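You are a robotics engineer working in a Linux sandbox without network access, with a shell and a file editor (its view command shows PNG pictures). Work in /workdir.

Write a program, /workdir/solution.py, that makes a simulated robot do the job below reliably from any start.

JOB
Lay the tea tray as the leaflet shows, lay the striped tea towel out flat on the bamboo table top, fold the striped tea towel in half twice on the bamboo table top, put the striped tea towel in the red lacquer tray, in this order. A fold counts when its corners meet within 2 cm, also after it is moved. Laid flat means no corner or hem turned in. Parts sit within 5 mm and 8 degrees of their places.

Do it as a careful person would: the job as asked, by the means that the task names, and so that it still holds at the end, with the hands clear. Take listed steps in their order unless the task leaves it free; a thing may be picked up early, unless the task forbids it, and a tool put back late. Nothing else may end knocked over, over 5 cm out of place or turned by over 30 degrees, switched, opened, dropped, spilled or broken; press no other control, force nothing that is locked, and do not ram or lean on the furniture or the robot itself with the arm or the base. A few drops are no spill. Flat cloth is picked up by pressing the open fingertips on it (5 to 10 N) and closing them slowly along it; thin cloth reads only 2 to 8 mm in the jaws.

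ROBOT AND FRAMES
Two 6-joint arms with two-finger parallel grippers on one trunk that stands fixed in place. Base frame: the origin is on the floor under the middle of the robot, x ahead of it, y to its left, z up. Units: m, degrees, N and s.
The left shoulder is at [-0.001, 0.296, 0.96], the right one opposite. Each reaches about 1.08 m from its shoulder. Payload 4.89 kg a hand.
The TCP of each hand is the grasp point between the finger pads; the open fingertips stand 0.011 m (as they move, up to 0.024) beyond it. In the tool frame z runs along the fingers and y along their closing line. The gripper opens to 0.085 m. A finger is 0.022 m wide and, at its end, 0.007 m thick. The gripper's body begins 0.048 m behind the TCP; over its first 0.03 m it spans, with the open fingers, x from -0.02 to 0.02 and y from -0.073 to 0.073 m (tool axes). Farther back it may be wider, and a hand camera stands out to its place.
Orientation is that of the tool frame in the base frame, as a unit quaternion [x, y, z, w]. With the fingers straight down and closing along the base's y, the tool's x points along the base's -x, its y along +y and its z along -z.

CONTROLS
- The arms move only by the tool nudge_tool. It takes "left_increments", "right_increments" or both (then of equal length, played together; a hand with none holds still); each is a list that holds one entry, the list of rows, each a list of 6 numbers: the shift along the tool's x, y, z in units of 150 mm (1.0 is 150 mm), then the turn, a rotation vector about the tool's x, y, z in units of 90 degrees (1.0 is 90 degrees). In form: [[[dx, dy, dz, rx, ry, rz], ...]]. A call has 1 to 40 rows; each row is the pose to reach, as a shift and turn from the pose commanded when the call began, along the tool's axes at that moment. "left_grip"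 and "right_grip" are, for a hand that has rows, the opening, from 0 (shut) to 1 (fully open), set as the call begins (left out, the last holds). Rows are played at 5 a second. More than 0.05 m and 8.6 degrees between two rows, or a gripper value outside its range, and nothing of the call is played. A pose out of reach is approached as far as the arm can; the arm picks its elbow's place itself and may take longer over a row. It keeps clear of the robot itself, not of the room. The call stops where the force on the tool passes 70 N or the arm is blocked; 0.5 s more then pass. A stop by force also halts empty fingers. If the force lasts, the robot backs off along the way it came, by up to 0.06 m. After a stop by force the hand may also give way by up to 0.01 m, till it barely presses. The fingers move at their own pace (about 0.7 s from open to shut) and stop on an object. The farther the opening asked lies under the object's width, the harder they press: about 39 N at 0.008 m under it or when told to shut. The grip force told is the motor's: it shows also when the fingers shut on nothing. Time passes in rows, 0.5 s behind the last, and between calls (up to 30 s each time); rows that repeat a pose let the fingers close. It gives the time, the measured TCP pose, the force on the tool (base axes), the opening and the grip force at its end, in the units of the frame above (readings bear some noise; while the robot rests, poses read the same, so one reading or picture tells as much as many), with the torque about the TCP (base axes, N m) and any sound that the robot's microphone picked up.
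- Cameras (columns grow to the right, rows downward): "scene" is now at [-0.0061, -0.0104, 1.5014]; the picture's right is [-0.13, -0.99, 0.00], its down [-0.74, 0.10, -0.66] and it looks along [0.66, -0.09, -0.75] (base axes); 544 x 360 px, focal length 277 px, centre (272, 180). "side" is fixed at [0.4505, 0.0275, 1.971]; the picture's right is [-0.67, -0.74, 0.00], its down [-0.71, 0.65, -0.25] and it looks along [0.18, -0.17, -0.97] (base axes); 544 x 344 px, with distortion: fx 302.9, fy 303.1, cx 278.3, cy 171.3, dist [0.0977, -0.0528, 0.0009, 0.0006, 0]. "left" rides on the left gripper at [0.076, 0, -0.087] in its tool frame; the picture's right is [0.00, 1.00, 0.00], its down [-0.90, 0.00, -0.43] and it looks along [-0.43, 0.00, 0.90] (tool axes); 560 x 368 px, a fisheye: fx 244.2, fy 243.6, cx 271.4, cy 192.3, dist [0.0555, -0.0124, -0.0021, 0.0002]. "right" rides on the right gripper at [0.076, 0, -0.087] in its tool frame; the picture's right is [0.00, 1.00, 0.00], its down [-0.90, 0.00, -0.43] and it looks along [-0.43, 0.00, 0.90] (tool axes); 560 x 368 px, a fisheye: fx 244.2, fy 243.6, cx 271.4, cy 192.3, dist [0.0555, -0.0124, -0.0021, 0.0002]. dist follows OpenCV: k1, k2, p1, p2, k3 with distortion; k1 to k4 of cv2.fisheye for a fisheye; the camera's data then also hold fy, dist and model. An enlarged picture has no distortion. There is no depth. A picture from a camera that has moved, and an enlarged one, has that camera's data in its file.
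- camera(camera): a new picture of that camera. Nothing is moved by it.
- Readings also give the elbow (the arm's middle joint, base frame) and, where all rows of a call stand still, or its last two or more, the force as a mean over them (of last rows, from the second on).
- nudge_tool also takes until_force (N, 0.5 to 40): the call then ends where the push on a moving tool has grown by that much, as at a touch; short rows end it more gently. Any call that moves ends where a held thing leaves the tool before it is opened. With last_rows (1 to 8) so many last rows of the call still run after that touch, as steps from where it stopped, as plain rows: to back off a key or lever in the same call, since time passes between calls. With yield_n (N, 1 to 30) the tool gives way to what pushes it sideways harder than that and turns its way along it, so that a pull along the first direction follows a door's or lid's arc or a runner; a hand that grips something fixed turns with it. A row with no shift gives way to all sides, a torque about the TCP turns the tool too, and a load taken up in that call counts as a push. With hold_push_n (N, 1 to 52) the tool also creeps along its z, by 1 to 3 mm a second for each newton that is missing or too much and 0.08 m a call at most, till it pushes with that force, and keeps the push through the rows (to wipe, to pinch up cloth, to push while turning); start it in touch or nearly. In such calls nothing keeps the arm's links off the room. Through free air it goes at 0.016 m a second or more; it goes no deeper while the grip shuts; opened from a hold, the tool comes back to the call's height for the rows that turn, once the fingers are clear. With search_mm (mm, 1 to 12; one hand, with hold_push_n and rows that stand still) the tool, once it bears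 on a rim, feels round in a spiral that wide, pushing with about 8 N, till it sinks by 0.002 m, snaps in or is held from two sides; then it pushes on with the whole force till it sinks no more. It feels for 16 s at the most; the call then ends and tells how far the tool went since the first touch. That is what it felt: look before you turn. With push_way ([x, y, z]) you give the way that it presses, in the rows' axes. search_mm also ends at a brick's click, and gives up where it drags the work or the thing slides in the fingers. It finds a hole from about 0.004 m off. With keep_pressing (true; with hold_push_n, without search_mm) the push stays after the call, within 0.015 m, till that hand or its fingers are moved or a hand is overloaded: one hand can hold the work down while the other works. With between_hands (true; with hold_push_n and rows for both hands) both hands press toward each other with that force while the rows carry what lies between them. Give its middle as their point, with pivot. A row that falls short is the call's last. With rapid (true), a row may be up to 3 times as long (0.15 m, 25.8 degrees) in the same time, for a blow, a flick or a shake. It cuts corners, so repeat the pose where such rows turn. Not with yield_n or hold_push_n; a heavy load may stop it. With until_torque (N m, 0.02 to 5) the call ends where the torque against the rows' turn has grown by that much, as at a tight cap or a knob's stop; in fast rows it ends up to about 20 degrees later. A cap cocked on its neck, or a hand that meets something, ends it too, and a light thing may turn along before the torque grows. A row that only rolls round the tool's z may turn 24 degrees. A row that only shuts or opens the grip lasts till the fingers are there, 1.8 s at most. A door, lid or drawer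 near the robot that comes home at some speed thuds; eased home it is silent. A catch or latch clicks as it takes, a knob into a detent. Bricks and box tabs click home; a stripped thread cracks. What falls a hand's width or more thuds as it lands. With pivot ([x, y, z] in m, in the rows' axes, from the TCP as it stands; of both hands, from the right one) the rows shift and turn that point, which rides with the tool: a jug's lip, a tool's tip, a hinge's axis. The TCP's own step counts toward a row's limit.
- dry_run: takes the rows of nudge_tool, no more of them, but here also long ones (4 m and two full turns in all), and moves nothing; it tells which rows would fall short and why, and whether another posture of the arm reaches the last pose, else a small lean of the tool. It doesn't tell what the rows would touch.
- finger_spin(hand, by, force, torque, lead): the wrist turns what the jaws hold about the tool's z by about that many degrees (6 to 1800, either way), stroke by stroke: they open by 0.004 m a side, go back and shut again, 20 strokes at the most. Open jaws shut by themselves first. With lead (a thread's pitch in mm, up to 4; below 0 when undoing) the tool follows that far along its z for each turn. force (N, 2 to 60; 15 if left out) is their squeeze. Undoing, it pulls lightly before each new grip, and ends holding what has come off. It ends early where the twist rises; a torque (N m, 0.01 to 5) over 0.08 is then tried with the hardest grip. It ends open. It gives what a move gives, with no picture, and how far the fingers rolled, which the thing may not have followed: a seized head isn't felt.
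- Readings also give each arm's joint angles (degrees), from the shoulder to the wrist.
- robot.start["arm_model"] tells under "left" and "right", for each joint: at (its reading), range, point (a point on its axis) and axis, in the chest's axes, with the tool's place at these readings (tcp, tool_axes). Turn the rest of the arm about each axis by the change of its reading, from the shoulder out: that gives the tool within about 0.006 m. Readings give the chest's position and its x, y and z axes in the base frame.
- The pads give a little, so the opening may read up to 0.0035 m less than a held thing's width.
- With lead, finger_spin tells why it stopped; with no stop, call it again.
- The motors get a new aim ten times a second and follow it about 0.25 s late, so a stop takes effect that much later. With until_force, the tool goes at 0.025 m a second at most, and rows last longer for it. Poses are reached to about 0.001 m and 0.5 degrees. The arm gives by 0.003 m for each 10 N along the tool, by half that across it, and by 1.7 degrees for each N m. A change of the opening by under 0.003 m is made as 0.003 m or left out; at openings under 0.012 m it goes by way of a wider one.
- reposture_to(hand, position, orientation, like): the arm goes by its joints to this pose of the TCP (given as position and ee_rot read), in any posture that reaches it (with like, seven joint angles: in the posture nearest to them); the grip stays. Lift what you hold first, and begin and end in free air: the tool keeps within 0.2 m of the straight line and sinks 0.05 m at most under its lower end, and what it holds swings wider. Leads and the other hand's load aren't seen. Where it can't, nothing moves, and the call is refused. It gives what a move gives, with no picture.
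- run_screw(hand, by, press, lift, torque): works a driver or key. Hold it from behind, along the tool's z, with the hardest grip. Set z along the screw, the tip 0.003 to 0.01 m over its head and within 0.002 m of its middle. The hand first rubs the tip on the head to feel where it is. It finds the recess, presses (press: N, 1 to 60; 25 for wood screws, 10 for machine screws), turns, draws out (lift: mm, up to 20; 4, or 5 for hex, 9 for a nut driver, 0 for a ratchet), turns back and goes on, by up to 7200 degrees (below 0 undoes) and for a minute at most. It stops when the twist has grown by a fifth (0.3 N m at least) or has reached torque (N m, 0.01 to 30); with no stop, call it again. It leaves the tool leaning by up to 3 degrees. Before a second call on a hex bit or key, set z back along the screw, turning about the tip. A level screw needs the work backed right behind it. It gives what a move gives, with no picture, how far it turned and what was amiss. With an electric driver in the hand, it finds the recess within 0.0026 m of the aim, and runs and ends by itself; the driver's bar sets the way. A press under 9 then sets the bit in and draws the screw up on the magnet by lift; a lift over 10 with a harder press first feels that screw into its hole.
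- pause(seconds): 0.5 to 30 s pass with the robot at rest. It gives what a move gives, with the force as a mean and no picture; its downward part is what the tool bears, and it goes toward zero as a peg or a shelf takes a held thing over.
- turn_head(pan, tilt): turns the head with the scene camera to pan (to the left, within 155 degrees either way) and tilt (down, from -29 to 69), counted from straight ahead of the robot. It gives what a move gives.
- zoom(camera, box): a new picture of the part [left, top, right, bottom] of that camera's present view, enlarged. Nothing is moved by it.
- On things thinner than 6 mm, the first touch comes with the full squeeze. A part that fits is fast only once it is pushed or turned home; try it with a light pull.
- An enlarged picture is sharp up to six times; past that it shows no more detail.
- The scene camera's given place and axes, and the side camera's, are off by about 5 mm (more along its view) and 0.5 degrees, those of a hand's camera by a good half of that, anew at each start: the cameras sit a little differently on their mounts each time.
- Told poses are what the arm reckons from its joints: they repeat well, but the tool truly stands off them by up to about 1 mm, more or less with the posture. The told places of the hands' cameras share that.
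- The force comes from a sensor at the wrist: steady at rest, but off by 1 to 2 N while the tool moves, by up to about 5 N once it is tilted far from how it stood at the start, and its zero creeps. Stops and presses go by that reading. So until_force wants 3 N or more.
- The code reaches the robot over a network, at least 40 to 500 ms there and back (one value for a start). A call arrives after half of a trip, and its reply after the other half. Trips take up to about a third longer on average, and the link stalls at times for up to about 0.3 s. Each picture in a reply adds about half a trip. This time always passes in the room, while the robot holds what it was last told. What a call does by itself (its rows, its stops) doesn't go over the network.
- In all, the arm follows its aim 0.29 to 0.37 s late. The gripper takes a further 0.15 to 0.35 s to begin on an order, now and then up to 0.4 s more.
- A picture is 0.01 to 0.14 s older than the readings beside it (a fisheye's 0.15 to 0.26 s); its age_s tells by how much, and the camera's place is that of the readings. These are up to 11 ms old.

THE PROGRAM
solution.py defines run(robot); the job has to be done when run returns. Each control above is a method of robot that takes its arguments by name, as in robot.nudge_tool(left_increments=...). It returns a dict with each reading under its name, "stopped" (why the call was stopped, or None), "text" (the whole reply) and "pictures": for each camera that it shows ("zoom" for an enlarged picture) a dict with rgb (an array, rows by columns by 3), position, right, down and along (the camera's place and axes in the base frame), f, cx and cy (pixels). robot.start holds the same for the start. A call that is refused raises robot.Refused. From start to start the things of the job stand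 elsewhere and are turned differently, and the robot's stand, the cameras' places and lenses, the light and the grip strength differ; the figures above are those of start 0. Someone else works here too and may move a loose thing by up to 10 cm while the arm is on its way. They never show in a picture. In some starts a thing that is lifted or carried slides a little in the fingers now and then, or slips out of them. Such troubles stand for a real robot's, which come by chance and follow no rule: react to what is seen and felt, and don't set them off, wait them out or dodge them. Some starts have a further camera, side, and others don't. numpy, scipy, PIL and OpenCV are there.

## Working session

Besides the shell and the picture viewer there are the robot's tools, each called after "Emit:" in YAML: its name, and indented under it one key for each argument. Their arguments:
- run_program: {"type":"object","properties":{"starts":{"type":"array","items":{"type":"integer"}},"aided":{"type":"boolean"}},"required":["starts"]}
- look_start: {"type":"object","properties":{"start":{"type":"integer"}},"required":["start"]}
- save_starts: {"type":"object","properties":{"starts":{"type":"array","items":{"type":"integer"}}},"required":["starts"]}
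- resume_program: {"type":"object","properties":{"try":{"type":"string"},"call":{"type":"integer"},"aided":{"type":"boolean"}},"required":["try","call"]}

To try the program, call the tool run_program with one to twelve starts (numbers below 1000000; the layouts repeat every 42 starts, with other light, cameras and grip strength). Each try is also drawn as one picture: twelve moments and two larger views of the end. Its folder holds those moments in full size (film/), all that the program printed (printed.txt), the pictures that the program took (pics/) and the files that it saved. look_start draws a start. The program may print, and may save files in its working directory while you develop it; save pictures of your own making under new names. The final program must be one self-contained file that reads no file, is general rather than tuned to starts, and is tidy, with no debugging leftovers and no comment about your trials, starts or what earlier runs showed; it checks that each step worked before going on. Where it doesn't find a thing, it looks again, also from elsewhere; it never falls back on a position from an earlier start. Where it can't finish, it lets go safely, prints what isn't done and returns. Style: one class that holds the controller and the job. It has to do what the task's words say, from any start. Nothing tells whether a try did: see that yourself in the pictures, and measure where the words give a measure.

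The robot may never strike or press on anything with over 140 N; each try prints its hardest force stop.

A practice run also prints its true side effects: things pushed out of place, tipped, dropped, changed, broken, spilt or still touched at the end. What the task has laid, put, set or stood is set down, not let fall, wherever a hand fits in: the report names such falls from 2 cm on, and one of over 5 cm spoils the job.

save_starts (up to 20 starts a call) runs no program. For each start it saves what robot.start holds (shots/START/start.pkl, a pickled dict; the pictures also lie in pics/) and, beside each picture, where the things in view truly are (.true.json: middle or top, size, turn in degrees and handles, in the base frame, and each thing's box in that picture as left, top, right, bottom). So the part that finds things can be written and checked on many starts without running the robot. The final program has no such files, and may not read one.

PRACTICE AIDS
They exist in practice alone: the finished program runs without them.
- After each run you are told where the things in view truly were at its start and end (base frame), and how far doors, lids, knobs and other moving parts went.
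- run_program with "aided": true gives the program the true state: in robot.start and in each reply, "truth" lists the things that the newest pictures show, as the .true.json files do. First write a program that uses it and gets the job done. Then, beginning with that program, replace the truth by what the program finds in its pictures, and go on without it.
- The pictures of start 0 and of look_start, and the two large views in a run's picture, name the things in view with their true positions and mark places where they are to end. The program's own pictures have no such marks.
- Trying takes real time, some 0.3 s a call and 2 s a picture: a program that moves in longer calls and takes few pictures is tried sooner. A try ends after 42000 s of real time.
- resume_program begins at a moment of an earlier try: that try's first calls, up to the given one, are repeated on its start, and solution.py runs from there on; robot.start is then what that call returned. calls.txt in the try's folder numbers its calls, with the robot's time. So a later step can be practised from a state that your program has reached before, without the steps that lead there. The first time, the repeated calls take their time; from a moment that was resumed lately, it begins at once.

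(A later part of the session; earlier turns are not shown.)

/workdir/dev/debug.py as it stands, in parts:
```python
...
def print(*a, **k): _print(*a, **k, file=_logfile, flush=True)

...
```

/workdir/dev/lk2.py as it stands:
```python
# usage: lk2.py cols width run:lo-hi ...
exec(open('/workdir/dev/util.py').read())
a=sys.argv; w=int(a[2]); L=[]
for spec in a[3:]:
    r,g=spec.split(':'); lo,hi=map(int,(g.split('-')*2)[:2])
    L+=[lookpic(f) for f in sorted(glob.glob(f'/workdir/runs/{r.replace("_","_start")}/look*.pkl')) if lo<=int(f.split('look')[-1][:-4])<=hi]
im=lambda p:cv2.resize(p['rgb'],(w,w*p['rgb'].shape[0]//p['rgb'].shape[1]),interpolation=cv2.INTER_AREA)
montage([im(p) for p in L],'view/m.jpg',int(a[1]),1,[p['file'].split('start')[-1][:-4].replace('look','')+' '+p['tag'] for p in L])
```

View /workdir/view/m.jpg

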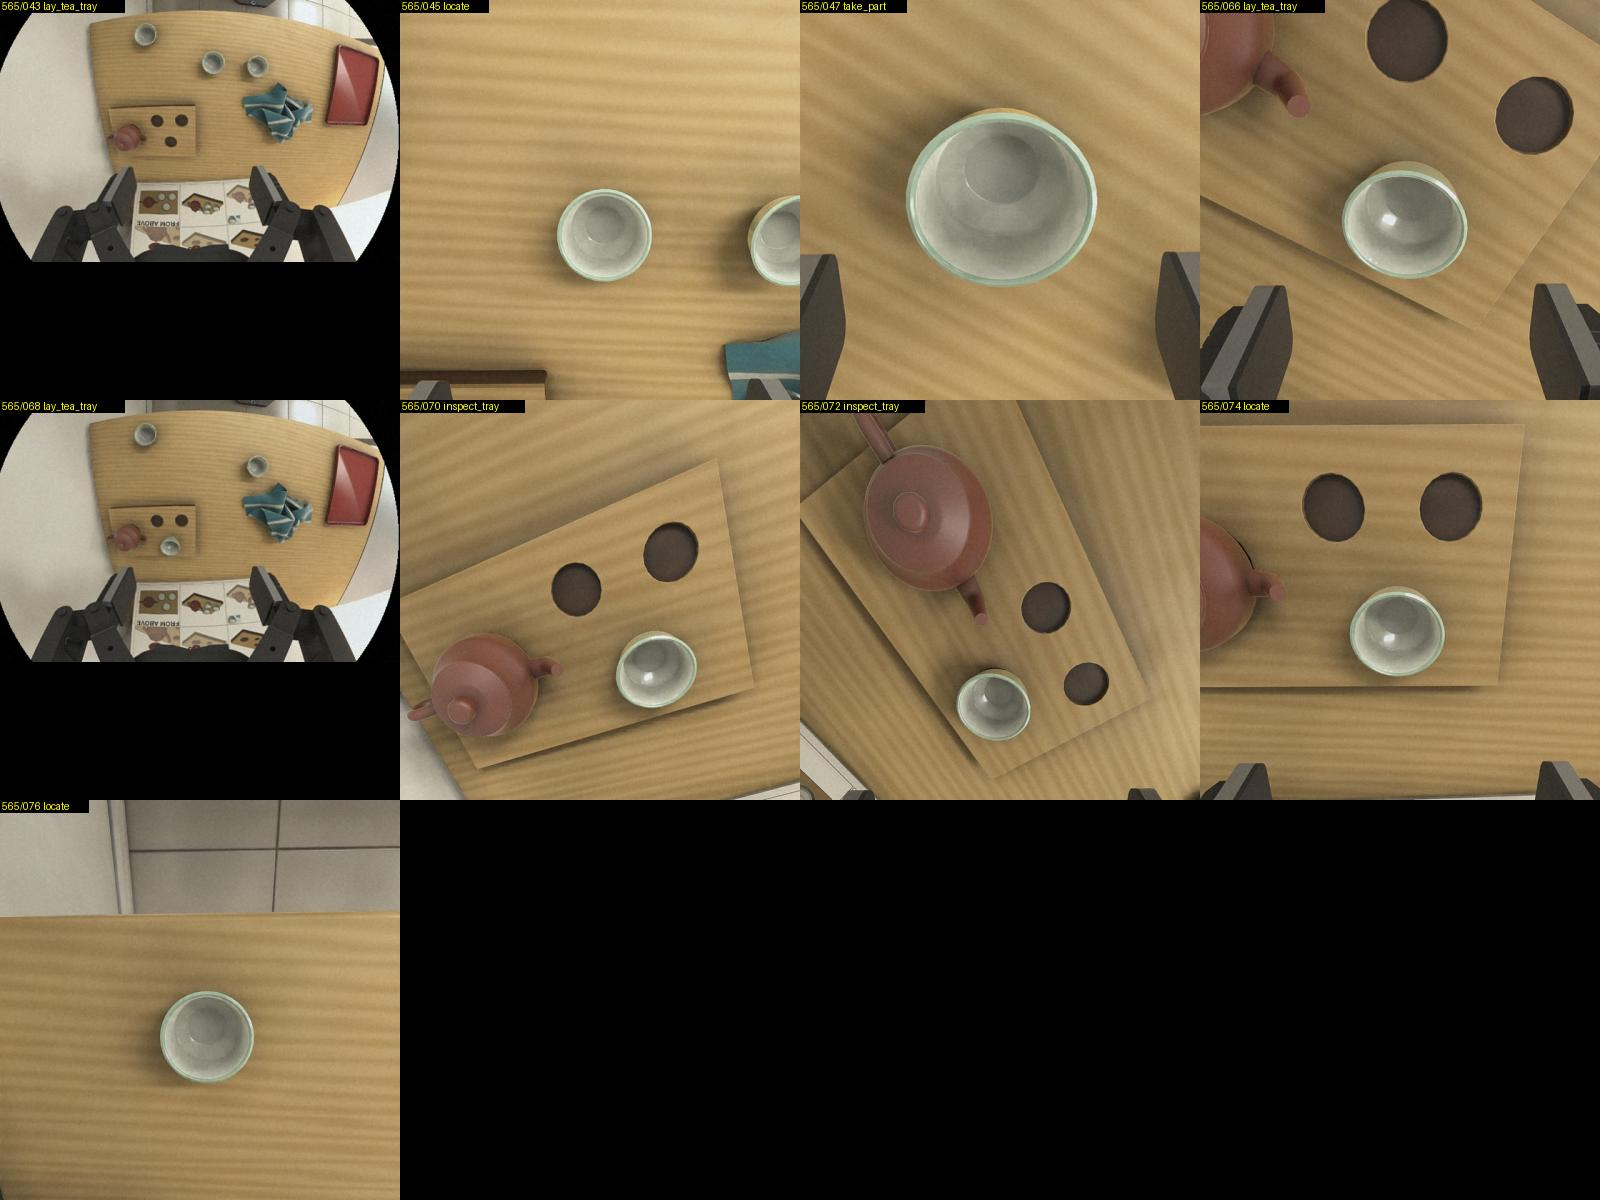

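```bash
cd /workdir; cat src/20_vision.py
```

```text
def project(pic, points):
    """Pixels at which a picture shows points of the base frame."""
    d = np.asarray(points, float) - pic["position"]
    x, y, z = d @ pic["right"], d @ pic["down"], d @ pic["along"]
    if pic.get("model") == "fisheye":
        r = np.maximum(np.hypot(x, y), 1e-9)
        t = np.minimum(np.arctan2(r, z), 1.5)
        scale = t * (1 + sum(k * t ** (2 * i + 2) for i, k in enumerate(pic["dist"]))) / r
    else:
        scale = 1 / np.maximum(z, 1e-3)
    return np.stack([pic["cx"] + pic["f"] * x * scale,
                     pic["cy"] + pic.get("fy", pic["f"]) * y * scale], -1) - 0.5


def finger_blocks(opening):
    """The fingers and the palm as convex blocks of points, in the tool's axes."""
    sections = finger_sections(opening)
    blocks = [[(a * (x + 0.001), side * y, z + 0.002) for z, x, y0, y1 in pair
               for a in (-1, 1) for y in (y0 - 0.003, y1 + 0.004)]
              for side in (-1, 1) for pair in zip(sections, sections[1:])]
    blocks.append([(x, y, z) for x in (-0.032, 0.034) for y in (-0.04, 0.04) for z in (-0.056, -0.08)])
    return np.array(blocks)


def unhidden(pic, blocks):
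    """Mask of the pixels that show the room and not one of the convex blocks."""
    mask = np.ones(pic["rgb"].shape[:2], np.uint8)
    if pic.get("model") == "fisheye":
        mask = cv2.circle(mask * 0, (int(pic["cx"]), int(pic["cy"])), int(1.08 * pic["f"]), 1, -1)
    for block in blocks:
        pixels = np.clip(project(pic, block), -1e4, 1e4)
        cv2.fillConvexPoly(mask, cv2.convexHull(pixels.astype(np.int32)), 0)
    return mask


def wood_colour(rgb, mask):
    """The bamboo's colour in a picture: the reference for all other colours in it."""
    c = rgb[::3, ::3][mask[::3, ::3] > 0].astype(np.float32) + 1
    r, g, b = c.T
    wood = (r > 70) & (g / r > 0.6) & ((g / r < 0.95) | (r > GLARE)) & (b / g < 0.8)
    clear = wood & (r < GLARE)
    if clear.sum() < 50:
        return np.median(c[wood] if wood.any() else c, axis=0)
    return np.median(c[clear] / b[clear, None], axis=0) * np.median(b[wood])


def toned(rgb, mask):
    """A picture's colours as multiples of the bamboo's. Overexposed bamboo gets its own colour back."""
    tone = (rgb.astype(np.float32) + 1) / wood_colour(rgb, mask)
    green, blue = hues(tone)
    glaring = (rgb[..., 0] > GLARE) & (green > -0.03) & (blue < np.interp(rgb[..., 1], (GLARE - 5, GLARE + 7), (0.15, 0.29)))
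    tone[glaring] = tone[glaring, 2:]
    return tone


def sample(pic, points):
    """Colours (as multiples of the bamboo's) at a 2-D array of points, and which of them are in view."""
    uv = np.clip(project(pic, points), -1e4, 1e4).astype(np.float32)
    seen = cv2.remap(pic["mask"], uv, None, cv2.INTER_NEAREST) > 0
    return cv2.remap(pic["tone"], uv, None, cv2.INTER_LINEAR, borderMode=cv2.BORDER_REPLICATE), seen


def grid(centre, half, step, z):
    """A level grid of points; its first index runs along x, its second along y."""
    hx, hy = (np.round(np.broadcast_to(half, 2) / step)).astype(int)
    x, y = np.mgrid[-hx:hx + 1, -hy:hy + 1] * step
    return np.stack([x + centre[0], y + centre[1], np.full(x.shape, z)], -1)


def remounted(pic, mount):
    """The picture with its camera shifted (m) and turned (rad) in the camera's own axes."""
    C = np.stack([pic["right"], pic["down"], pic["along"]], 1)
    right, below, along = (C @ cv2.Rodrigues(mount[3:])[0]).T
    return {**pic, "position": pic["position"] + C @ mount[:3], "right": right, "down": below, "along": along}


def hues(tone):
    """How much greener than red, and how much bluer than green, a colour is than the bamboo."""
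    light = np.log(tone + 0.02)
    return light[..., 1] - light[..., 0], light[..., 2] - light[..., 1]


def clay_share(tone):
    green, blue = hues(tone)
    return np.clip((0.5 * blue - green) / 0.22, 0, 1)


def materials(tone):
    green, blue = hues(tone)
    return {"wood": (np.abs(green) < 0.09) & (blue + green < 0.22) & (blue < 0.16),
            "pale": (green > 0.09) & (green < 0.3) & (blue + green > 0.26),
            "teal": (green > 0.31) & (blue > 0.2),
            "clay": (0.5 * blue - green > 0.12) & (green < -0.04),
            "red": green < -0.2}


def disc(radius):
    n = int(np.ceil(radius))
    return (np.hypot(*np.mgrid[-n:n + 1, -n:n + 1]) <= radius).astype(np.uint8)


def grown(mask, radius):
    change = cv2.dilate if radius > 0 else cv2.erode
    return change(mask.astype(np.uint8), disc(abs(radius))) > 0


def largest(mask, weight=None):
    """The connected part of a mask with the most pixels, or the most weight."""
    labels, count = ndimage.label(mask)
    sums = np.bincount(labels[mask if weight is None else mask & weight], minlength=count + 1)
    return (labels == sums.argmax()) & mask


def round_spots(mask, points, radius, least, allowed=True):
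    """Middles of the round patches of that radius in a mask, the clearest first."""
    step = points[1, 0, 0] - points[0, 0, 0]
    kernels = [disc(r / step).astype(np.float32) for r in (0.9 * radius, radius + 0.004, radius + 0.011)]
    inner, near, far = (cv2.filter2D(mask.astype(np.float32), -1, k) for k in kernels)
    score = (inner / kernels[0].sum() - 0.8 * (far - near) / (kernels[2].sum() - kernels[1].sum())) * allowed
    spots = []
    while score.max() > least:
        spots.append(points.reshape(-1, 3)[score.argmax()])
        score[norm(points - spots[-1]) < 1.7 * radius] = 0
    return spots


def fit_ring(pic, guess, radius, shade, reach=0.012):
    """Finds a level ring across which shade(colour) rises outward: its middle and its radius, or None."""
    step = 0.0005
    points = grid(guess, radius + reach + 0.003, step, guess[2])
    tone, seen = sample(pic, points)
    slopes = np.array(np.gradient(cv2.GaussianBlur(shade(tone), (0, 0), 1.2))) * seen
    slopes /= np.hypot(*slopes) + np.percentile(np.hypot(*slopes), 90) + 1e-6
    n = int(radius / step) + 5
    way = np.mgrid[-n:n + 1, -n:n + 1] * step / radius
    band = np.exp(-((np.hypot(*way) - 1) * radius / 0.0008) ** 2)
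    votes = sum(cv2.filter2D(s, -1, w * band) for s, w in zip(slopes, way))
    centre = points.reshape(-1, 3)[np.argmax(np.where(norm(points - guess) < reach, votes, -np.inf))]

    rays, radii = towards(np.arange(0, 360, 3)), radius + np.arange(-0.003, 0.003, 0.0001)
    tone, seen = sample(pic, centre + radii[:, None] * np.c_[rays, np.zeros(len(rays))][:, None])
    rise = ndimage.gaussian_filter(shade(tone), (0.7, 3), order=(0, 1), mode=("wrap", "nearest"))
    usable = seen.all(1) & (rise.max(1) > 0.25 * np.percentile(rise.max(1), 80))
    if usable.mean() < 0.35:
        return None
    A, found = np.c_[rays, np.ones(len(rays))][usable], radii[rise.argmax(1)][usable]
    fit = vec(0, 0, np.median(found))
    for width in (0.001, 0.0006, 0.0004, 0.0003, 0.0003):
        weight = 1 / (1 + ((found - A @ fit) / width) ** 2)
        fit = np.linalg.lstsq(A * weight[:, None], found * weight, rcond=None)[0]
    if np.sum(np.abs(found - A @ fit) < 0.0005) < max(0.3 * len(rays), 0.55 * seen.all(1).sum()):
        return None
    return centre + vec(fit[:2], 0), fit[2]
```

```bash
cd /workdir; cat > dev/t72.py <<'E'
import glob,re,ast,numpy as np
n=0; runs=0
for d in sorted(glob.glob('runs/0[4-8][0-9]_start*')):
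    try: L=open(d+'/log.txt').read().split('\n')
    except: continue
    if not any('take_part' in l for l in L) or '076' in d: continue
    runs+=1; out=[]; hs=[]; odd=False
    for l in L:
        m=re.match(r'\[(\d+)\|\d+s\|(\d+)\] (\w+) (.*)',l)
        if not m: continue
        c,name,rest=int(m[1]),m[3],m[4]
        if name=='lower_part':
            a,h=rest.split(' -> '); hs.append(round(1000*(float(h)-ast.literal_eval(a)[0][2]),1))
        if name=='take_part':
            a,r=rest.split(' -> '); a=ast.literal_eval(a); out.append(f"{a[0][0].upper()}@{c}"+('' if a[1][2]<.75 else '^')+('' if r=='True' else '!')); odd|=a[1][2]>.75 or r!='True'
        if name=='set_part_down':
            a,r=rest.split(' -> '); a=ast.literal_eval(a); n+=1
            out.append(('t' if a[1][2]<.785 else '')+(str(hs) if len(hs)>1 or hs[0]<-2 else '.')+('' if r=='True' else '!')); odd|=len(hs)>1 or r!='True' or hs[0]<-2; hs=[]
        if name=='locate' and rest.endswith('None'): out.append('loc?'); odd=True
        if name=='inspect_tray': out.append('i')
        if name=='lay_tea_tray': break
    if odd: print(d[5:],*out)
print(runs,n)
E
python3 dev/t72.py
```

```text
044_start17 T@20 . L@35 . C@50 . C@62! i C@77 . C@92 . i
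044_start21 T@20 i T@36 i T@52^ t[5.3, 4.9, 4.8, 4.4, 4.5, 4.3] i T@81^! i T@96 i T@112 . L@127 . C@142 . C@157 . C@172 . i
044_start22 T@20 . L@35 . C@50 . C@65 . C@80 [5.1, 0.2] i
044_start26 T@20 . L@35 . C@50! i C@65 . C@80 . C@95 . i
044_start30 T@20 . L@35 . C@50 . C@62! i C@77 . C@92 . i
049_start0 T@20 . L@35! i L@50 . C@65 . C@80 [5.4, 5.7, 0.6] i C@103^ t. i C@121 . C@136 . i
052_start12 T@17! i T@32 . L@47 . C@62 . C@77 . C@92 . i
052_start13 T@20 [2.3, 2.2, 6.5, 7.2, 6.7, 1.9] L@45! i L@60 . C@75 . C@90 . C@105 . i
052_start16 T@20 . L@35 . C@50 . C@65 . C@80 [2.4, 3.6, 2.8, 4.5, 4.5, 2.2] i
052_start31 T@20 . L@35! i L@50 . C@65 . C@80 [5.9, 6.0, 5.9, 5.9, 5.8, 5.7] i C@109^ t. i C@127 . C@142 . i
052_start8 T@17! i T@32 . L@47 . C@62 . C@77 . i C@96 . i
053_start44 T@17! i T@32 . L@47 . C@62 . C@77 . C@92 . i
053_start45 T@20 . L@35 . C@50 . C@62! i C@77 . C@92 .
053_start46 T@20 . L@35 . C@50 . C@65 . C@80 . i loc? i
053_start47 T@20 t. i T@38^! i T@53 . L@65! i L@80 [3.1, 3.2, 4.3, 2.3, 5.4]! i C@106 . C@121 . C@136 . i
053_start56 T@20 . L@35 . C@50 . C@62! i C@77 . C@92 . i
053_start57 T@20 . L@32! i T@47^ t[4.7, 4.9, 4.9, 4.7, 4.8, 4.8] i T@75 . L@90 . C@106 . C@121 . C@136 . i
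059_start110 T@20 . L@35 . C@47! i C@62 . C@77 . C@92 . i
059_start168 T@20 [2.0, 2.1, 4.7, 7.1, 4.9, 1.8] L@45 . C@60 . C@75 . C@87! i C@99! i C@114 . i
059_start179 T@20 . L@35! i T@50^ t[5.4, 5.3, 5.4, 5.2, 5.4, 5.2] i T@78 [12.9, 16.9, 12.6, 17.2, 17.4, 12.6] L@103 . C@118 . C@133 . C@148 . i
059_start199 T@20 . L@35! i L@50 . C@65 . C@80 . C@95 . i
065_start111 T@20 . L@35! i L@50 . C@65 . C@80 . C@95 . i
065_start112 T@20 . L@35 . C@50 . C@65 . C@80! i C@95 . i
065_start87 T@17! i T@32 [9.6, 9.2, 9.4, 14.1, 14.5, 9.4] i T@61^ t[5.0, 5.1, 5.2, 4.9, 5.0, 4.8] i T@90 . L@106 . C@121 . C@136 . C@151 . i
065_start91 T@20 . L@35 . C@47! i C@62 . C@77 . C@92 . i
065_start95 T@17! i T@32 . L@47 . C@62 . C@77 . C@92 . i
066_start257 T@20 t. i T@38 [4.3, 3.9, 6.9, 8.9, 7.0, 3.9] L@63 . C@78 . C@93 . C@108 . i
066_start265 T@20 [3.0, 3.1, 5.9, 10.8, 8.2, 5.7] L@45 . C@60 . C@75 . C@90! i C@105 . i
067_start294 T@20 . L@35 . C@50 . C@65 [3.0, 3.0, 4.0, 4.7, 4.2, -0.3] C@90 . i
067_start296 T@20 . L@35 . C@50 . C@65! i C@80 . C@95 . i
067_start299 T@20 t. i T@35! i T@50 . L@65 . C@80 . C@95 . C@110 .
067_start300 T@17! i T@32 t. i T@50 . L@66 [5.3, 0.0] C@83 . C@98 . C@113 . i
067_start318 T@20 . L@35 . C@50 . C@65 . C@80 . i loc? i loc? i loc? i L@131^ t. i L@149 . i
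067_start320 T@20 . L@35 . C@50 . C@65 . C@80! i C@95 . i
067_start324 T@20 . L@32! i L@47 . C@62 . C@77 [5.5, 5.9, 0.7] i C@100 . i
068_start337 T@17! i T@32 . L@47 . C@62 . C@77 . C@92 . i
068_start339 T@20 . L@35 . C@50 . C@65 . C@77! i C@94 . i
068_start345 T@20 i T@36^ . i T@55 . L@71 . C@86 . C@101 . C@116 . i
068_start349 T@17! i T@32 . L@47 . C@62 . C@77 . C@92 . i
068_start358 T@17! i T@32 . L@47 . C@62 . C@77 . C@92 . i
069_start381 T@20 . L@35 . C@50 . C@65 . C@80 [4.7, 0.2] i
069_start383 T@20 t. i T@38^! i T@53 . L@68 . C@83 . C@98 . C@113 .
069_start391 T@20 . L@35! i L@50 . C@65 . C@80 . C@95 . i
069_start400 T@20 . L@35 . C@50 [2.7, 3.0, 3.2, 3.2, 3.5, 0.2] C@75 . C@90! i C@105 . i
069_start405 T@20 . L@35! i L@50 . C@65 . C@80 . C@95 . i
074_start464 T@17! i T@32 i T@48 . L@63 . C@78 . C@93 . C@108 . i
074_start478 T@20 . L@35 . C@50! i C@65 . C@80 . C@95 . i
074_start479 T@17! i T@32 . L@47 . C@62 . C@77 . C@92 . i
074_start489 T@20 . L@35! i L@50! i i i i i i loc? i
079_start515 T@17! i T@32 . L@47 . C@62 . C@77 . C@92 . i
079_start534 T@17! i T@32 . L@47 . C@62 . C@77 . C@92 . i
082_start549 T@20 [2.9, 2.5, 2.8, 7.4, 6.5, 2.7] L@45! i L@60 . C@75 . C@90 . C@105 . i
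082_start551 T@20 t. i T@38^! i T@53 . L@68 . C@83 . C@98 . C@113 . i
082_start554 T@20 . L@35 . C@50 . C@62! i C@77 . C@92 . i
082_start565 T@20 . L@35 . C@50 [3.3, 3.5, 4.3, 3.6, 4.5, 3.6] i C@81 [20.7, 26.4, 24.9, 21.4, 24.0, 26.1] i C@112 i loc? i loc? i loc? i loc? i loc? i loc?
155 798
```

```bash
cd /workdir; awk -F'[[|]' '$2>=228 && $2<=356' runs/082_start33/log.txt | grep -v CHECKPOINT | cut -c1-200
```

```text
[231|532s|874] STOP stopped in row 3 (left hand): the held thing left the tool; the commanded pose is now the measured one
[237|538s|894] TOWEL faces [[273, 578, 1], [261, 575, 13], [-23, 571, 29], [-17, 569, 25]] 0.5 0.769 [0.0025, 0.0025]
[237|538s|894]    tips [[-12.0, 551.0, 5.0], [-12.0, 424.0, 6.0]] [[-0.8, -5.1, 0.6], [-2.2, 5.1, 2.7]]
[239|545s|927] TOWEL carry [[276, 578, 1], [266, 572, 14], [266, 569, 38], [267, 565, 34]] 0.25 0.778 [0.0027, 0.0027]
[244|560s|955] TOWEL check2 [[279, 575, 1], [272, 577, 4], [282, 582, 5], [281, 578, 7]] 0.26 0.765 [0.0205, 0.0848]
[244|560s|955] SHEET True ([153.0, 180.0, 145.0, 181.0], 0.0015, [3.0, 7.0, 1.0, 2.0]) area 1.033
[252|580s|1016] stroke_out [[[0.58160001039505, -0.19140000641345978], [0.734000027179718, -0.18469999730587006], [0.7196000218391418, -0.004800000227987766], [0.5748999714851379, -0.01020000036805868
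[255|587s|1021] TOWEL check2 [[279, 575, 1], [272, 577, 3], [282, 582, 4], [281, 580, 6]] 0.26 0.764 [0.0, 0.0853]
[255|587s|1021] SHEET True ([151.0, 181.0, 145.0, 180.0], 0.0016, [2.0, 7.0, 2.0, 2.0]) area 1.027
[261|605s|1071] STOP stopped in row 11 (left hand): the held thing left the tool; the commanded pose is now the measured one
[265|614s|1078] TOWEL check2 [[88, 516, 1], [87, 509, 3], [82, 519, 4], [84, 518, 6]] 0.26 0.765 [0.0853, 0.0853]
[265|614s|1078] SHEET True ([181.0, 153.0, 180.0, 146.0], 0.0015, [4.0, 2.0, 7.0, 1.0]) area 1.036
[271|631s|1117] STOP stopped in row 12 (left hand): the held thing left the tool; the commanded pose is now the measured one
[275|639s|1125] TOWEL check2 [[-17, 520, -9], [-22, 514, -2], [-26, 524, -4], [-25, 523, -2]] 0.26 0.763 [0.0853, 0.0853]
[275|639s|1125] SHEET True ([171.0, 153.0, 171.0, 147.0], 0.002, [4.0, 2.0, 9.0, 1.0]) area 0.984
[285|662s|1162] TOWEL check2 [[-17, 520, -9], [-21, 514, -2], [-26, 524, -4], [-25, 522, -2]] 0.26 0.763 [0.0853, 0.0853]
[285|662s|1162] SHEET True ([171.0, 153.0, 171.0, 146.0], 0.0021, [4.0, 2.0, 9.0, 1.0]) area 0.981
[287|664s|1164] find_red_tray [] -> [[0.706, 0.1706], -9.211]
[298|687s|1211] TOWEL faces [[-14, 510, -14], [-21, 507, -11], [-24, 512, -13], [-25, 506, -8]] 0.26 0.762 [0.0853, 0.0853]
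[298|687s|1211]    tips [[13.0, 512.0, 27.0], [49.0, 190.0, 260.0]] [[-1.4, -2.9, 0.1], [0.0, -0.7, -0.6]]
[301|694s|1215] TOWEL check2 [[-14, 510, -14], [-21, 507, -11], [-24, 512, -13], [-25, 506, -8]] 0.26 0.762 [0.0853, 0.0853]
[301|694s|1215] SHEET True ([175.0, 155.0, 172.0, 147.0], 0.0025, [4.0, 2.0, 12.0, 9.0]) area 0.997
[311|718s|1247] TOWEL check2 [[-12, 516, -10], [-18, 513, -5], [-21, 520, -7], [-22, 514, -3]] 0.26 0.763 [0.0853, 0.0853]
[311|718s|1247] SHEET True ([174.0, 154.0, 176.0, 147.0], 0.0018, [5.0, 1.0, 12.0, 5.0]) area 1.002
[313|720s|1248] find_red_tray [] -> [[0.7062, 0.1708], -9.211]
[324|743s|1295] TOWEL faces [[-12, 510, -14], [-18, 509, -11], [-22, 511, -13], [-24, 497, -6]] 0.26 0.762 [0.0853, 0.0853]
[324|743s|1295]    tips [[13.0, 508.0, 27.0], [51.0, 190.0, 260.0]] [[-1.2, -2.9, 0.1], [-0.1, -0.2, 0.2]]
[327|750s|1299] TOWEL check2 [[-12, 510, -14], [-18, 509, -11], [-22, 511, -13], [-24, 497, -6]] 0.26 0.762 [0.0853, 0.0853]
[327|750s|1299] SHEET True ([174.0, 155.0, 178.0, 146.0], 0.0016, [5.0, 2.0, 15.0, 12.0]) area 1.009
[337|774s|1335] TOWEL check2 [[-13, 517, -6], [-16, 515, -5], [-20, 519, -6], [-22, 506, -2]] 0.26 0.762 [0.0853, 0.0853]
[337|774s|1335] SHEET True ([173.0, 156.0, 180.0, 146.0], 0.0017, [4.0, 2.0, 14.0, 7.0]) area 1.015
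[339|776s|1337] find_red_tray [] -> [[0.7062, 0.1704], -9.2726]
[350|800s|1380] TOWEL faces [[-11, 512, -12], [-16, 511, -9], [-20, 515, -13], [-24, 502, -8]] 0.27 0.761 [0.0853, 0.0853]
[350|800s|1380]    tips [[13.0, 512.0, 27.0], [52.0, 190.0, 259.0]] [[-2.7, -3.0, -0.2], [0.0, -0.7, -0.2]]
[353|807s|1385] TOWEL check2 [[-11, 512, -12], [-16, 511, -9], [-20, 515, -13], [-24, 502, -8]] 0.27 0.761 [0.0853, 0.0853]
[353|807s|1385] SHEET True ([174.0, 157.0, 182.0, 149.0], 0.0017, [5.0, 1.0, 19.0, 12.0]) area 1.027
[353|807s|1385] put_towel_down [] -> None
[355|809s|1387] find_red_tray [] -> [[0.7063, 0.1707], -9.211]
```

```bash
cd /workdir; python3 dev/lk2.py 4 400 082_33:250-353; python3 -c "
from PIL import Image; print(Image.open('view/m.jpg').size)"
```

```text
(1600, 1600)
```

View /workdir/view/m.jpg

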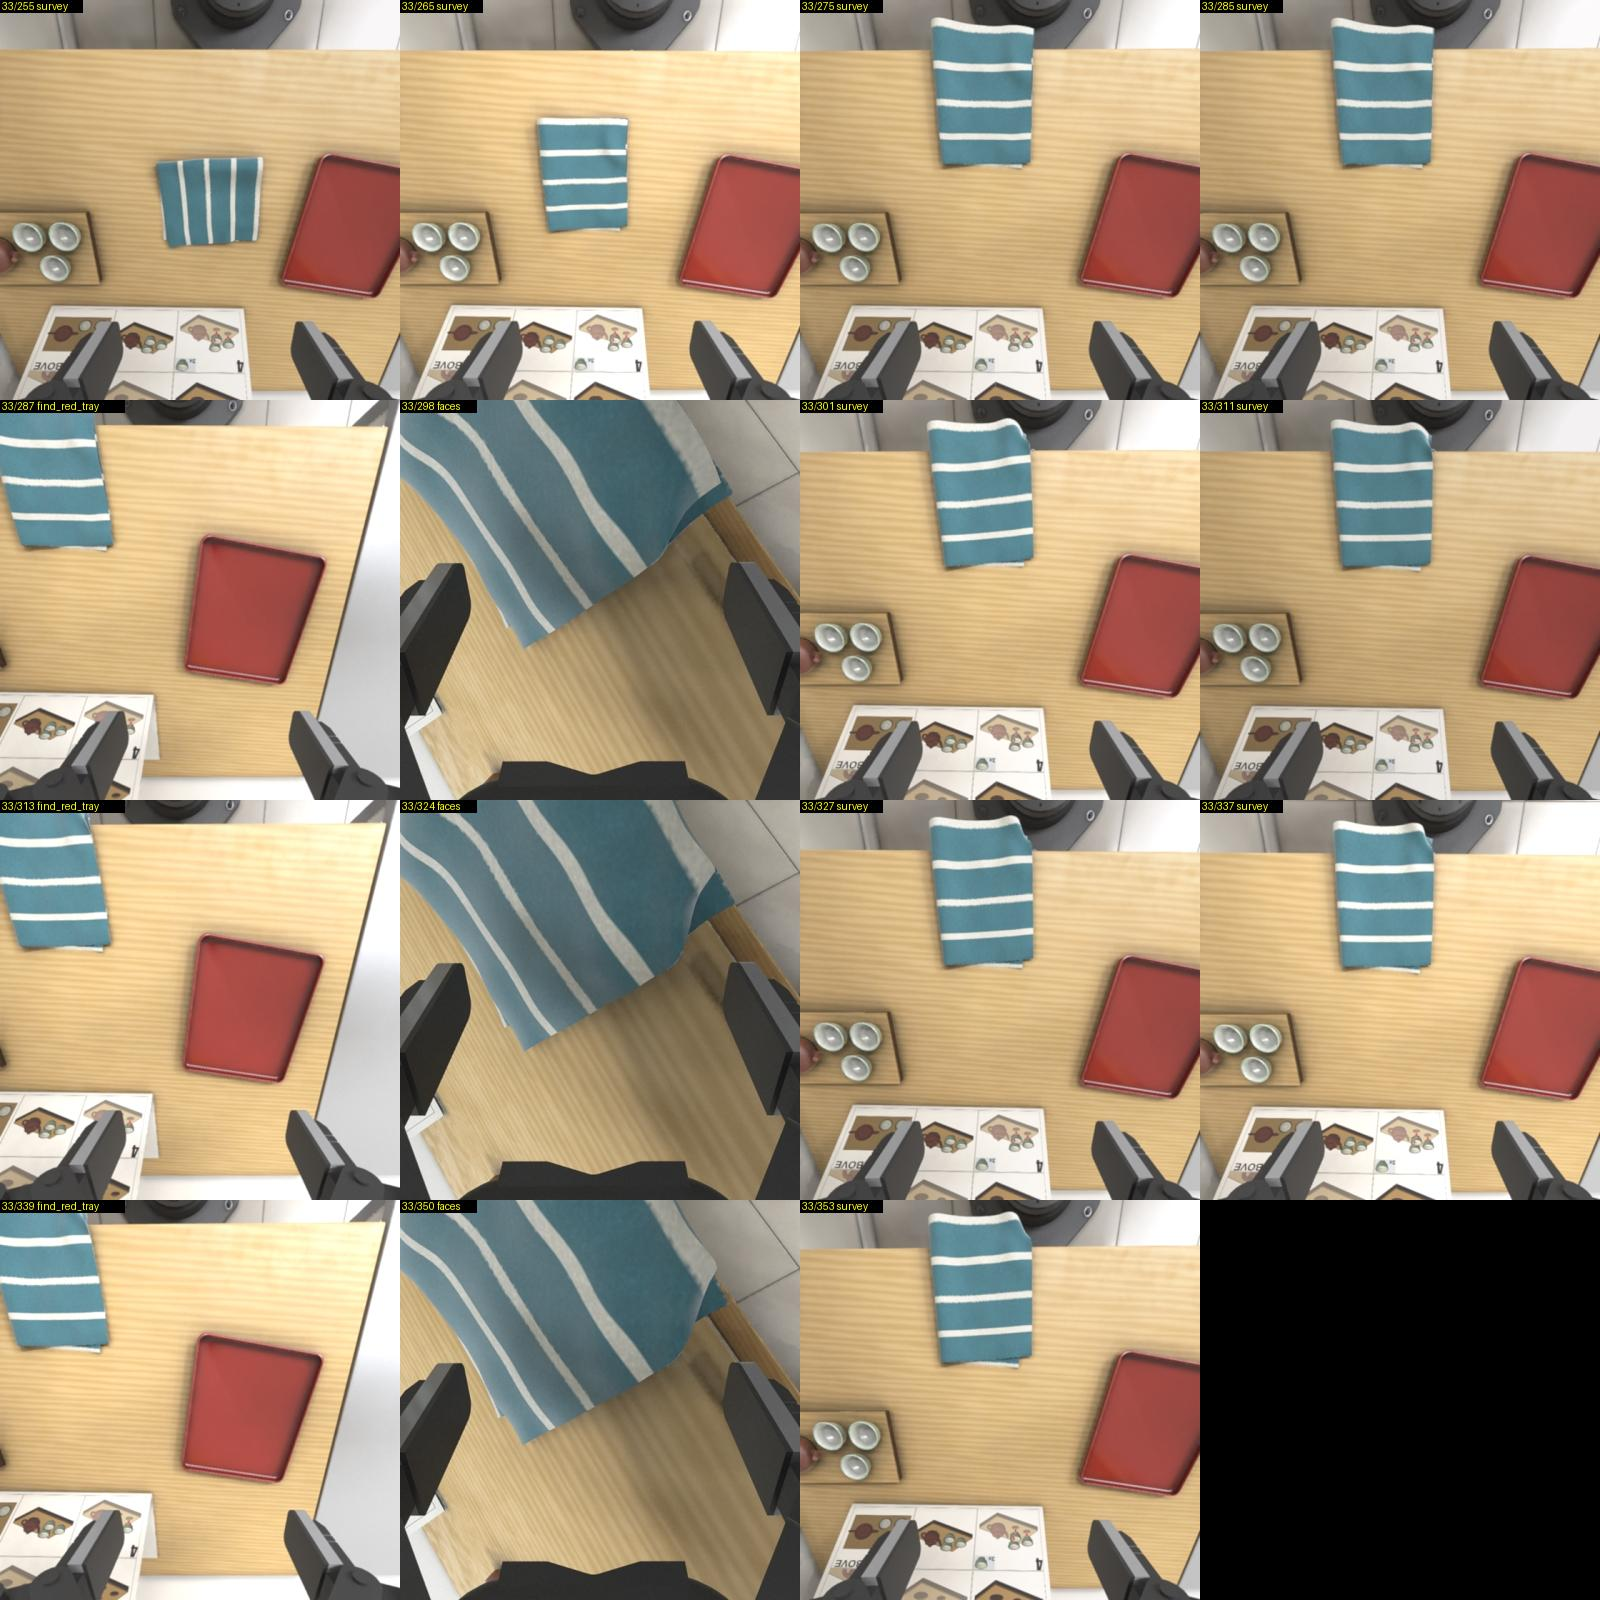

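```bash
cd /workdir; for d in runs/082_* runs/079_* runs/074_* runs/069_*; do python3 - $d <<'E'
import sys,re,ast
L=open(sys.argv[1]+'/log.txt').read().split('\n'); out=[]; prev=None
for i,l in enumerate(L):
    if 'TOWEL check2' in l: prev=ast.literal_eval(re.search(r'\[\[.*\]\]',l)[0])
    if 'TOWEL faces' in l:
        m=re.search(r'(\[\[.*\]\]) (\S+) (\S+) (\[.*\])',l); C=ast.literal_eval(m[1]); o=ast.literal_eval(m[4])
        if float(m[2])<.35:
            tip=ast.literal_eval(re.search(r'tips (\[\[.*?\]\])',L[i+1])[1])[0]
            print(sys.argv[1][5:],l.split('|')[0][1:],'open %.1f'%(1000*o[0]),'before',[(c[0],c[2]) for c in prev],'y',[c[1]-prev[0][1] for c in prev[1:]],'tipy',tip[1]-prev[0][1])
E
done; sed -n '286,299p' runs/082_start33/calls.txt; grep -n "find_red_tray \[\]" runs/082_start546/log.txt | cut -c1-60;  sed -n '272,290p' runs/082_start546/calls.txt
```

```text
082_start33 298 open 85.3 before [(-17, -9), (-21, -2), (-26, -4), (-25, -2)] y [-6, 4, 2] tipy -8.0
082_start33 324 open 85.3 before [(-12, -10), (-18, -5), (-21, -7), (-22, -3)] y [-3, 4, -2] tipy -8.0
082_start33 350 open 85.3 before [(-13, -6), (-16, -5), (-20, -6), (-22, -2)] y [-2, 2, -11] tipy -5.0
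082_start546 284 open 4.4 before [(-21, -7), (-22, -3), (-24, -2), (-22, 0)] y [-6, 1, 0] tipy -16.0
082_start549 301 open 4.4 before [(-14, -13), (-21, -2), (-26, -3), (-26, 0)] y [-5, 4, -3] tipy -15.0
082_start551 431 open 4.3 before [(-21, 1), (-25, -2), (-22, -3), (-20, -13)] y [-4, 5, 0] tipy -15.0
082_start552 332 open 4.4 before [(-19, -7), (-20, -3), (-23, -2), (-22, 0)] y [-1, 0, 0] tipy -19.0
082_start554 340 open 4.5 before [(-21, -10), (-24, 2), (-21, 3), (-22, 4)] y [-4, 3, 2] tipy -16.0
082_start556 395 open 4.3 before [(-22, -9), (-22, -10), (-22, 5), (-21, -8)] y [-4, 1, 2] tipy -19.0
082_start559 253 open 4.2 before [(-16, -10), (-19, 1), (-24, 2), (-26, 2)] y [-6, -2, -5] tipy -21.0
082_start568 266 open 4.4 before [(-19, -12), (-21, -3), (-23, -2), (-21, 0)] y [-6, 1, -3] tipy -21.0
082_start570 304 open 4.1 before [(-17, -9), (-22, 0), (-25, 1), (-25, 6)] y [0, 3, 5] tipy -11.0
082_start575 321 open 4.3 before [(-12, -13), (-21, 1), (-23, 3), (-21, 4)] y [-4, -2, -3] tipy -19.0
079_start505 321 open 4.5 before [(-22, -16), (-24, -3), (-22, -3), (-24, -1)] y [-4, 3, 2] tipy -20.0
079_start506 316 open 4.3 before [(-16, -9), (-19, -2), (-24, -1), (-21, 2)] y [-2, 1, 0] tipy -21.0
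079_start513 380 open 4.9 before [(-24, 6), (-21, 9), (-20, -3), (-21, -2)] y [-4, -2, -4] tipy -19.0
079_start521 266 open 4.4 before [(-22, 4), (-25, 2), (-18, 0), (-14, -12)] y [1, -3, -6] tipy -19.0
079_start525 446 open 4.0 before [(-22, 8), (-20, 2), (-15, -1), (-16, -3)] y [4, 3, 0] tipy -17.0
079_start529 291 open 4.1 before [(-20, -16), (-25, -7), (-21, -2), (-20, 1)] y [-3, 6, 4] tipy -17.0
079_start531 266 open 2.4 before [(-23, -6), (-23, -8), (-24, 0), (-25, -5)] y [-6, 4, 3] tipy -18.0
079_start534 308 open 4.0 before [(-12, -13), (-19, -4), (-22, -3), (-23, -1)] y [-4, 2, -2] tipy -17.0
074_start463 342 open 3.8 before [(-14, -6), (-16, 1), (-22, 3), (-23, 5)] y [-3, 4, 3] tipy -15.0
074_start469 256 open 4.0 before [(-22, 5), (-23, -2), (-18, -5), (-17, -10)] y [3, 0, -2] tipy -19.0
074_start472 314 open 4.0 before [(-20, -5), (-21, -7), (-23, 1), (-21, -6)] y [-1, 5, 3] tipy -15.0
074_start473 262 open 3.9 before [(-21, -10), (-22, -14), (-22, 12), (-22, -4)] y [-4, 1, 2] tipy -18.0
074_start478 474 open 4.8 before [(-18, 8), (-19, -4), (-23, -6), (-14, -20)] y [-3, -1, -6] tipy -21.0
074_start479 370 open 3.9 before [(-17, -8), (-20, 0), (-23, 2), (-24, 3)] y [-4, -2, -4] tipy -20.0
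074_start480 272 open 4.0 before [(-19, -14), (-23, -2), (-24, -1), (-24, 1)] y [-7, -3, -4] tipy -21.0
074_start487 271 open 4.1 before [(-19, -6), (-20, -8), (-19, 5), (-19, -4)] y [-7, -6, -7] tipy -23.0
069_start378 263 open 4.4 before [(-16, -8), (-18, 0), (-22, 1), (-24, 1)] y [-8, -7, -13] tipy -23.0
069_start380 262 open 4.3 before [(-19, -14), (-23, -5), (-19, 1), (-19, 3)] y [-5, -1, -2] tipy -20.0
069_start381 295 open 4.4 before [(-19, -11), (-25, -2), (-24, -2), (-25, 0)] y [-8, 3, -2] tipy -15.0
069_start383 337 open 4.3 before [(-16, -6), (-19, 3), (-26, 6), (-23, 7)] y [0, -2, -1] tipy -23.0
069_start384 296 open 4.0 before [(-21, -10), (-23, 1), (-23, 0), (-23, 2)] y [-5, 10, 8] tipy -10.0
069_start386 355 open 3.9 before [(-18, -8), (-19, 2), (-23, 3), (-23, 4)] y [-4, -5, -6] tipy -23.0
069_start388 364 open 4.4 before [(-25, -7), (-27, 4), (-22, 6), (-21, 8)] y [-6, 2, 2] tipy -15.0
069_start391 297 open 3.8 before [(-16, -13), (-24, -1), (-24, 1), (-24, 3)] y [-2, 2, 1] tipy -18.0
069_start397 309 open 4.0 before [(-17, -13), (-24, 1), (-22, -2), (-21, 0)] y [-7, 5, 4] tipy -11.0
069_start400 267 open 4.3 before [(-21, -13), (-25, -5), (-24, -4), (-22, -1)] y [-5, 4, -1] tipy -16.0
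069_start407 276 open 4.4 before [(-17, -4), (-18, -2), (-22, -1), (-21, 1)] y [-4, 0, -3] tipy -18.0
286 664.3 s nudge_tool
287 664.5 s zoom
288 668.4 s nudge_tool
289 671.8 s nudge_tool
290 673.8 s nudge_tool
291 675.7 s nudge_tool
292 677.5 s nudge_tool
293 679.3 s nudge_tool
294 680.9 s nudge_tool
295 682.3 s nudge_tool
296 683.9 s nudge_tool
297 687.4 s nudge_tool
298 687.6 s zoom
299 691.5 s nudge_tool
23:[95|185s|163] find_red_tray [] -> [[0.6339, 0.1811], 1.39
100:[274|616s|1083] find_red_tray [] -> [[0.6338, 0.181], 1.
272 613.5 s zoom
273 615.7 s nudge_tool
274 615.8 s zoom
275 619.6 s nudge_tool
276 622.9 s nudge_tool
277 624.8 s nudge_tool
278 626.7 s nudge_tool
279 628.4 s nudge_tool
280 629.9 s nudge_tool
281 631.4 s nudge_tool
282 632.7 s nudge_tool
283 634.2 s nudge_tool
284 634.3 s zoom
285 643.1 s nudge_tool
286 643.2 s zoom
287 643.4 s zoom
288 646.4 s nudge_tool
289 648.1 s nudge_tool
290 651.2 s nudge_tool
```

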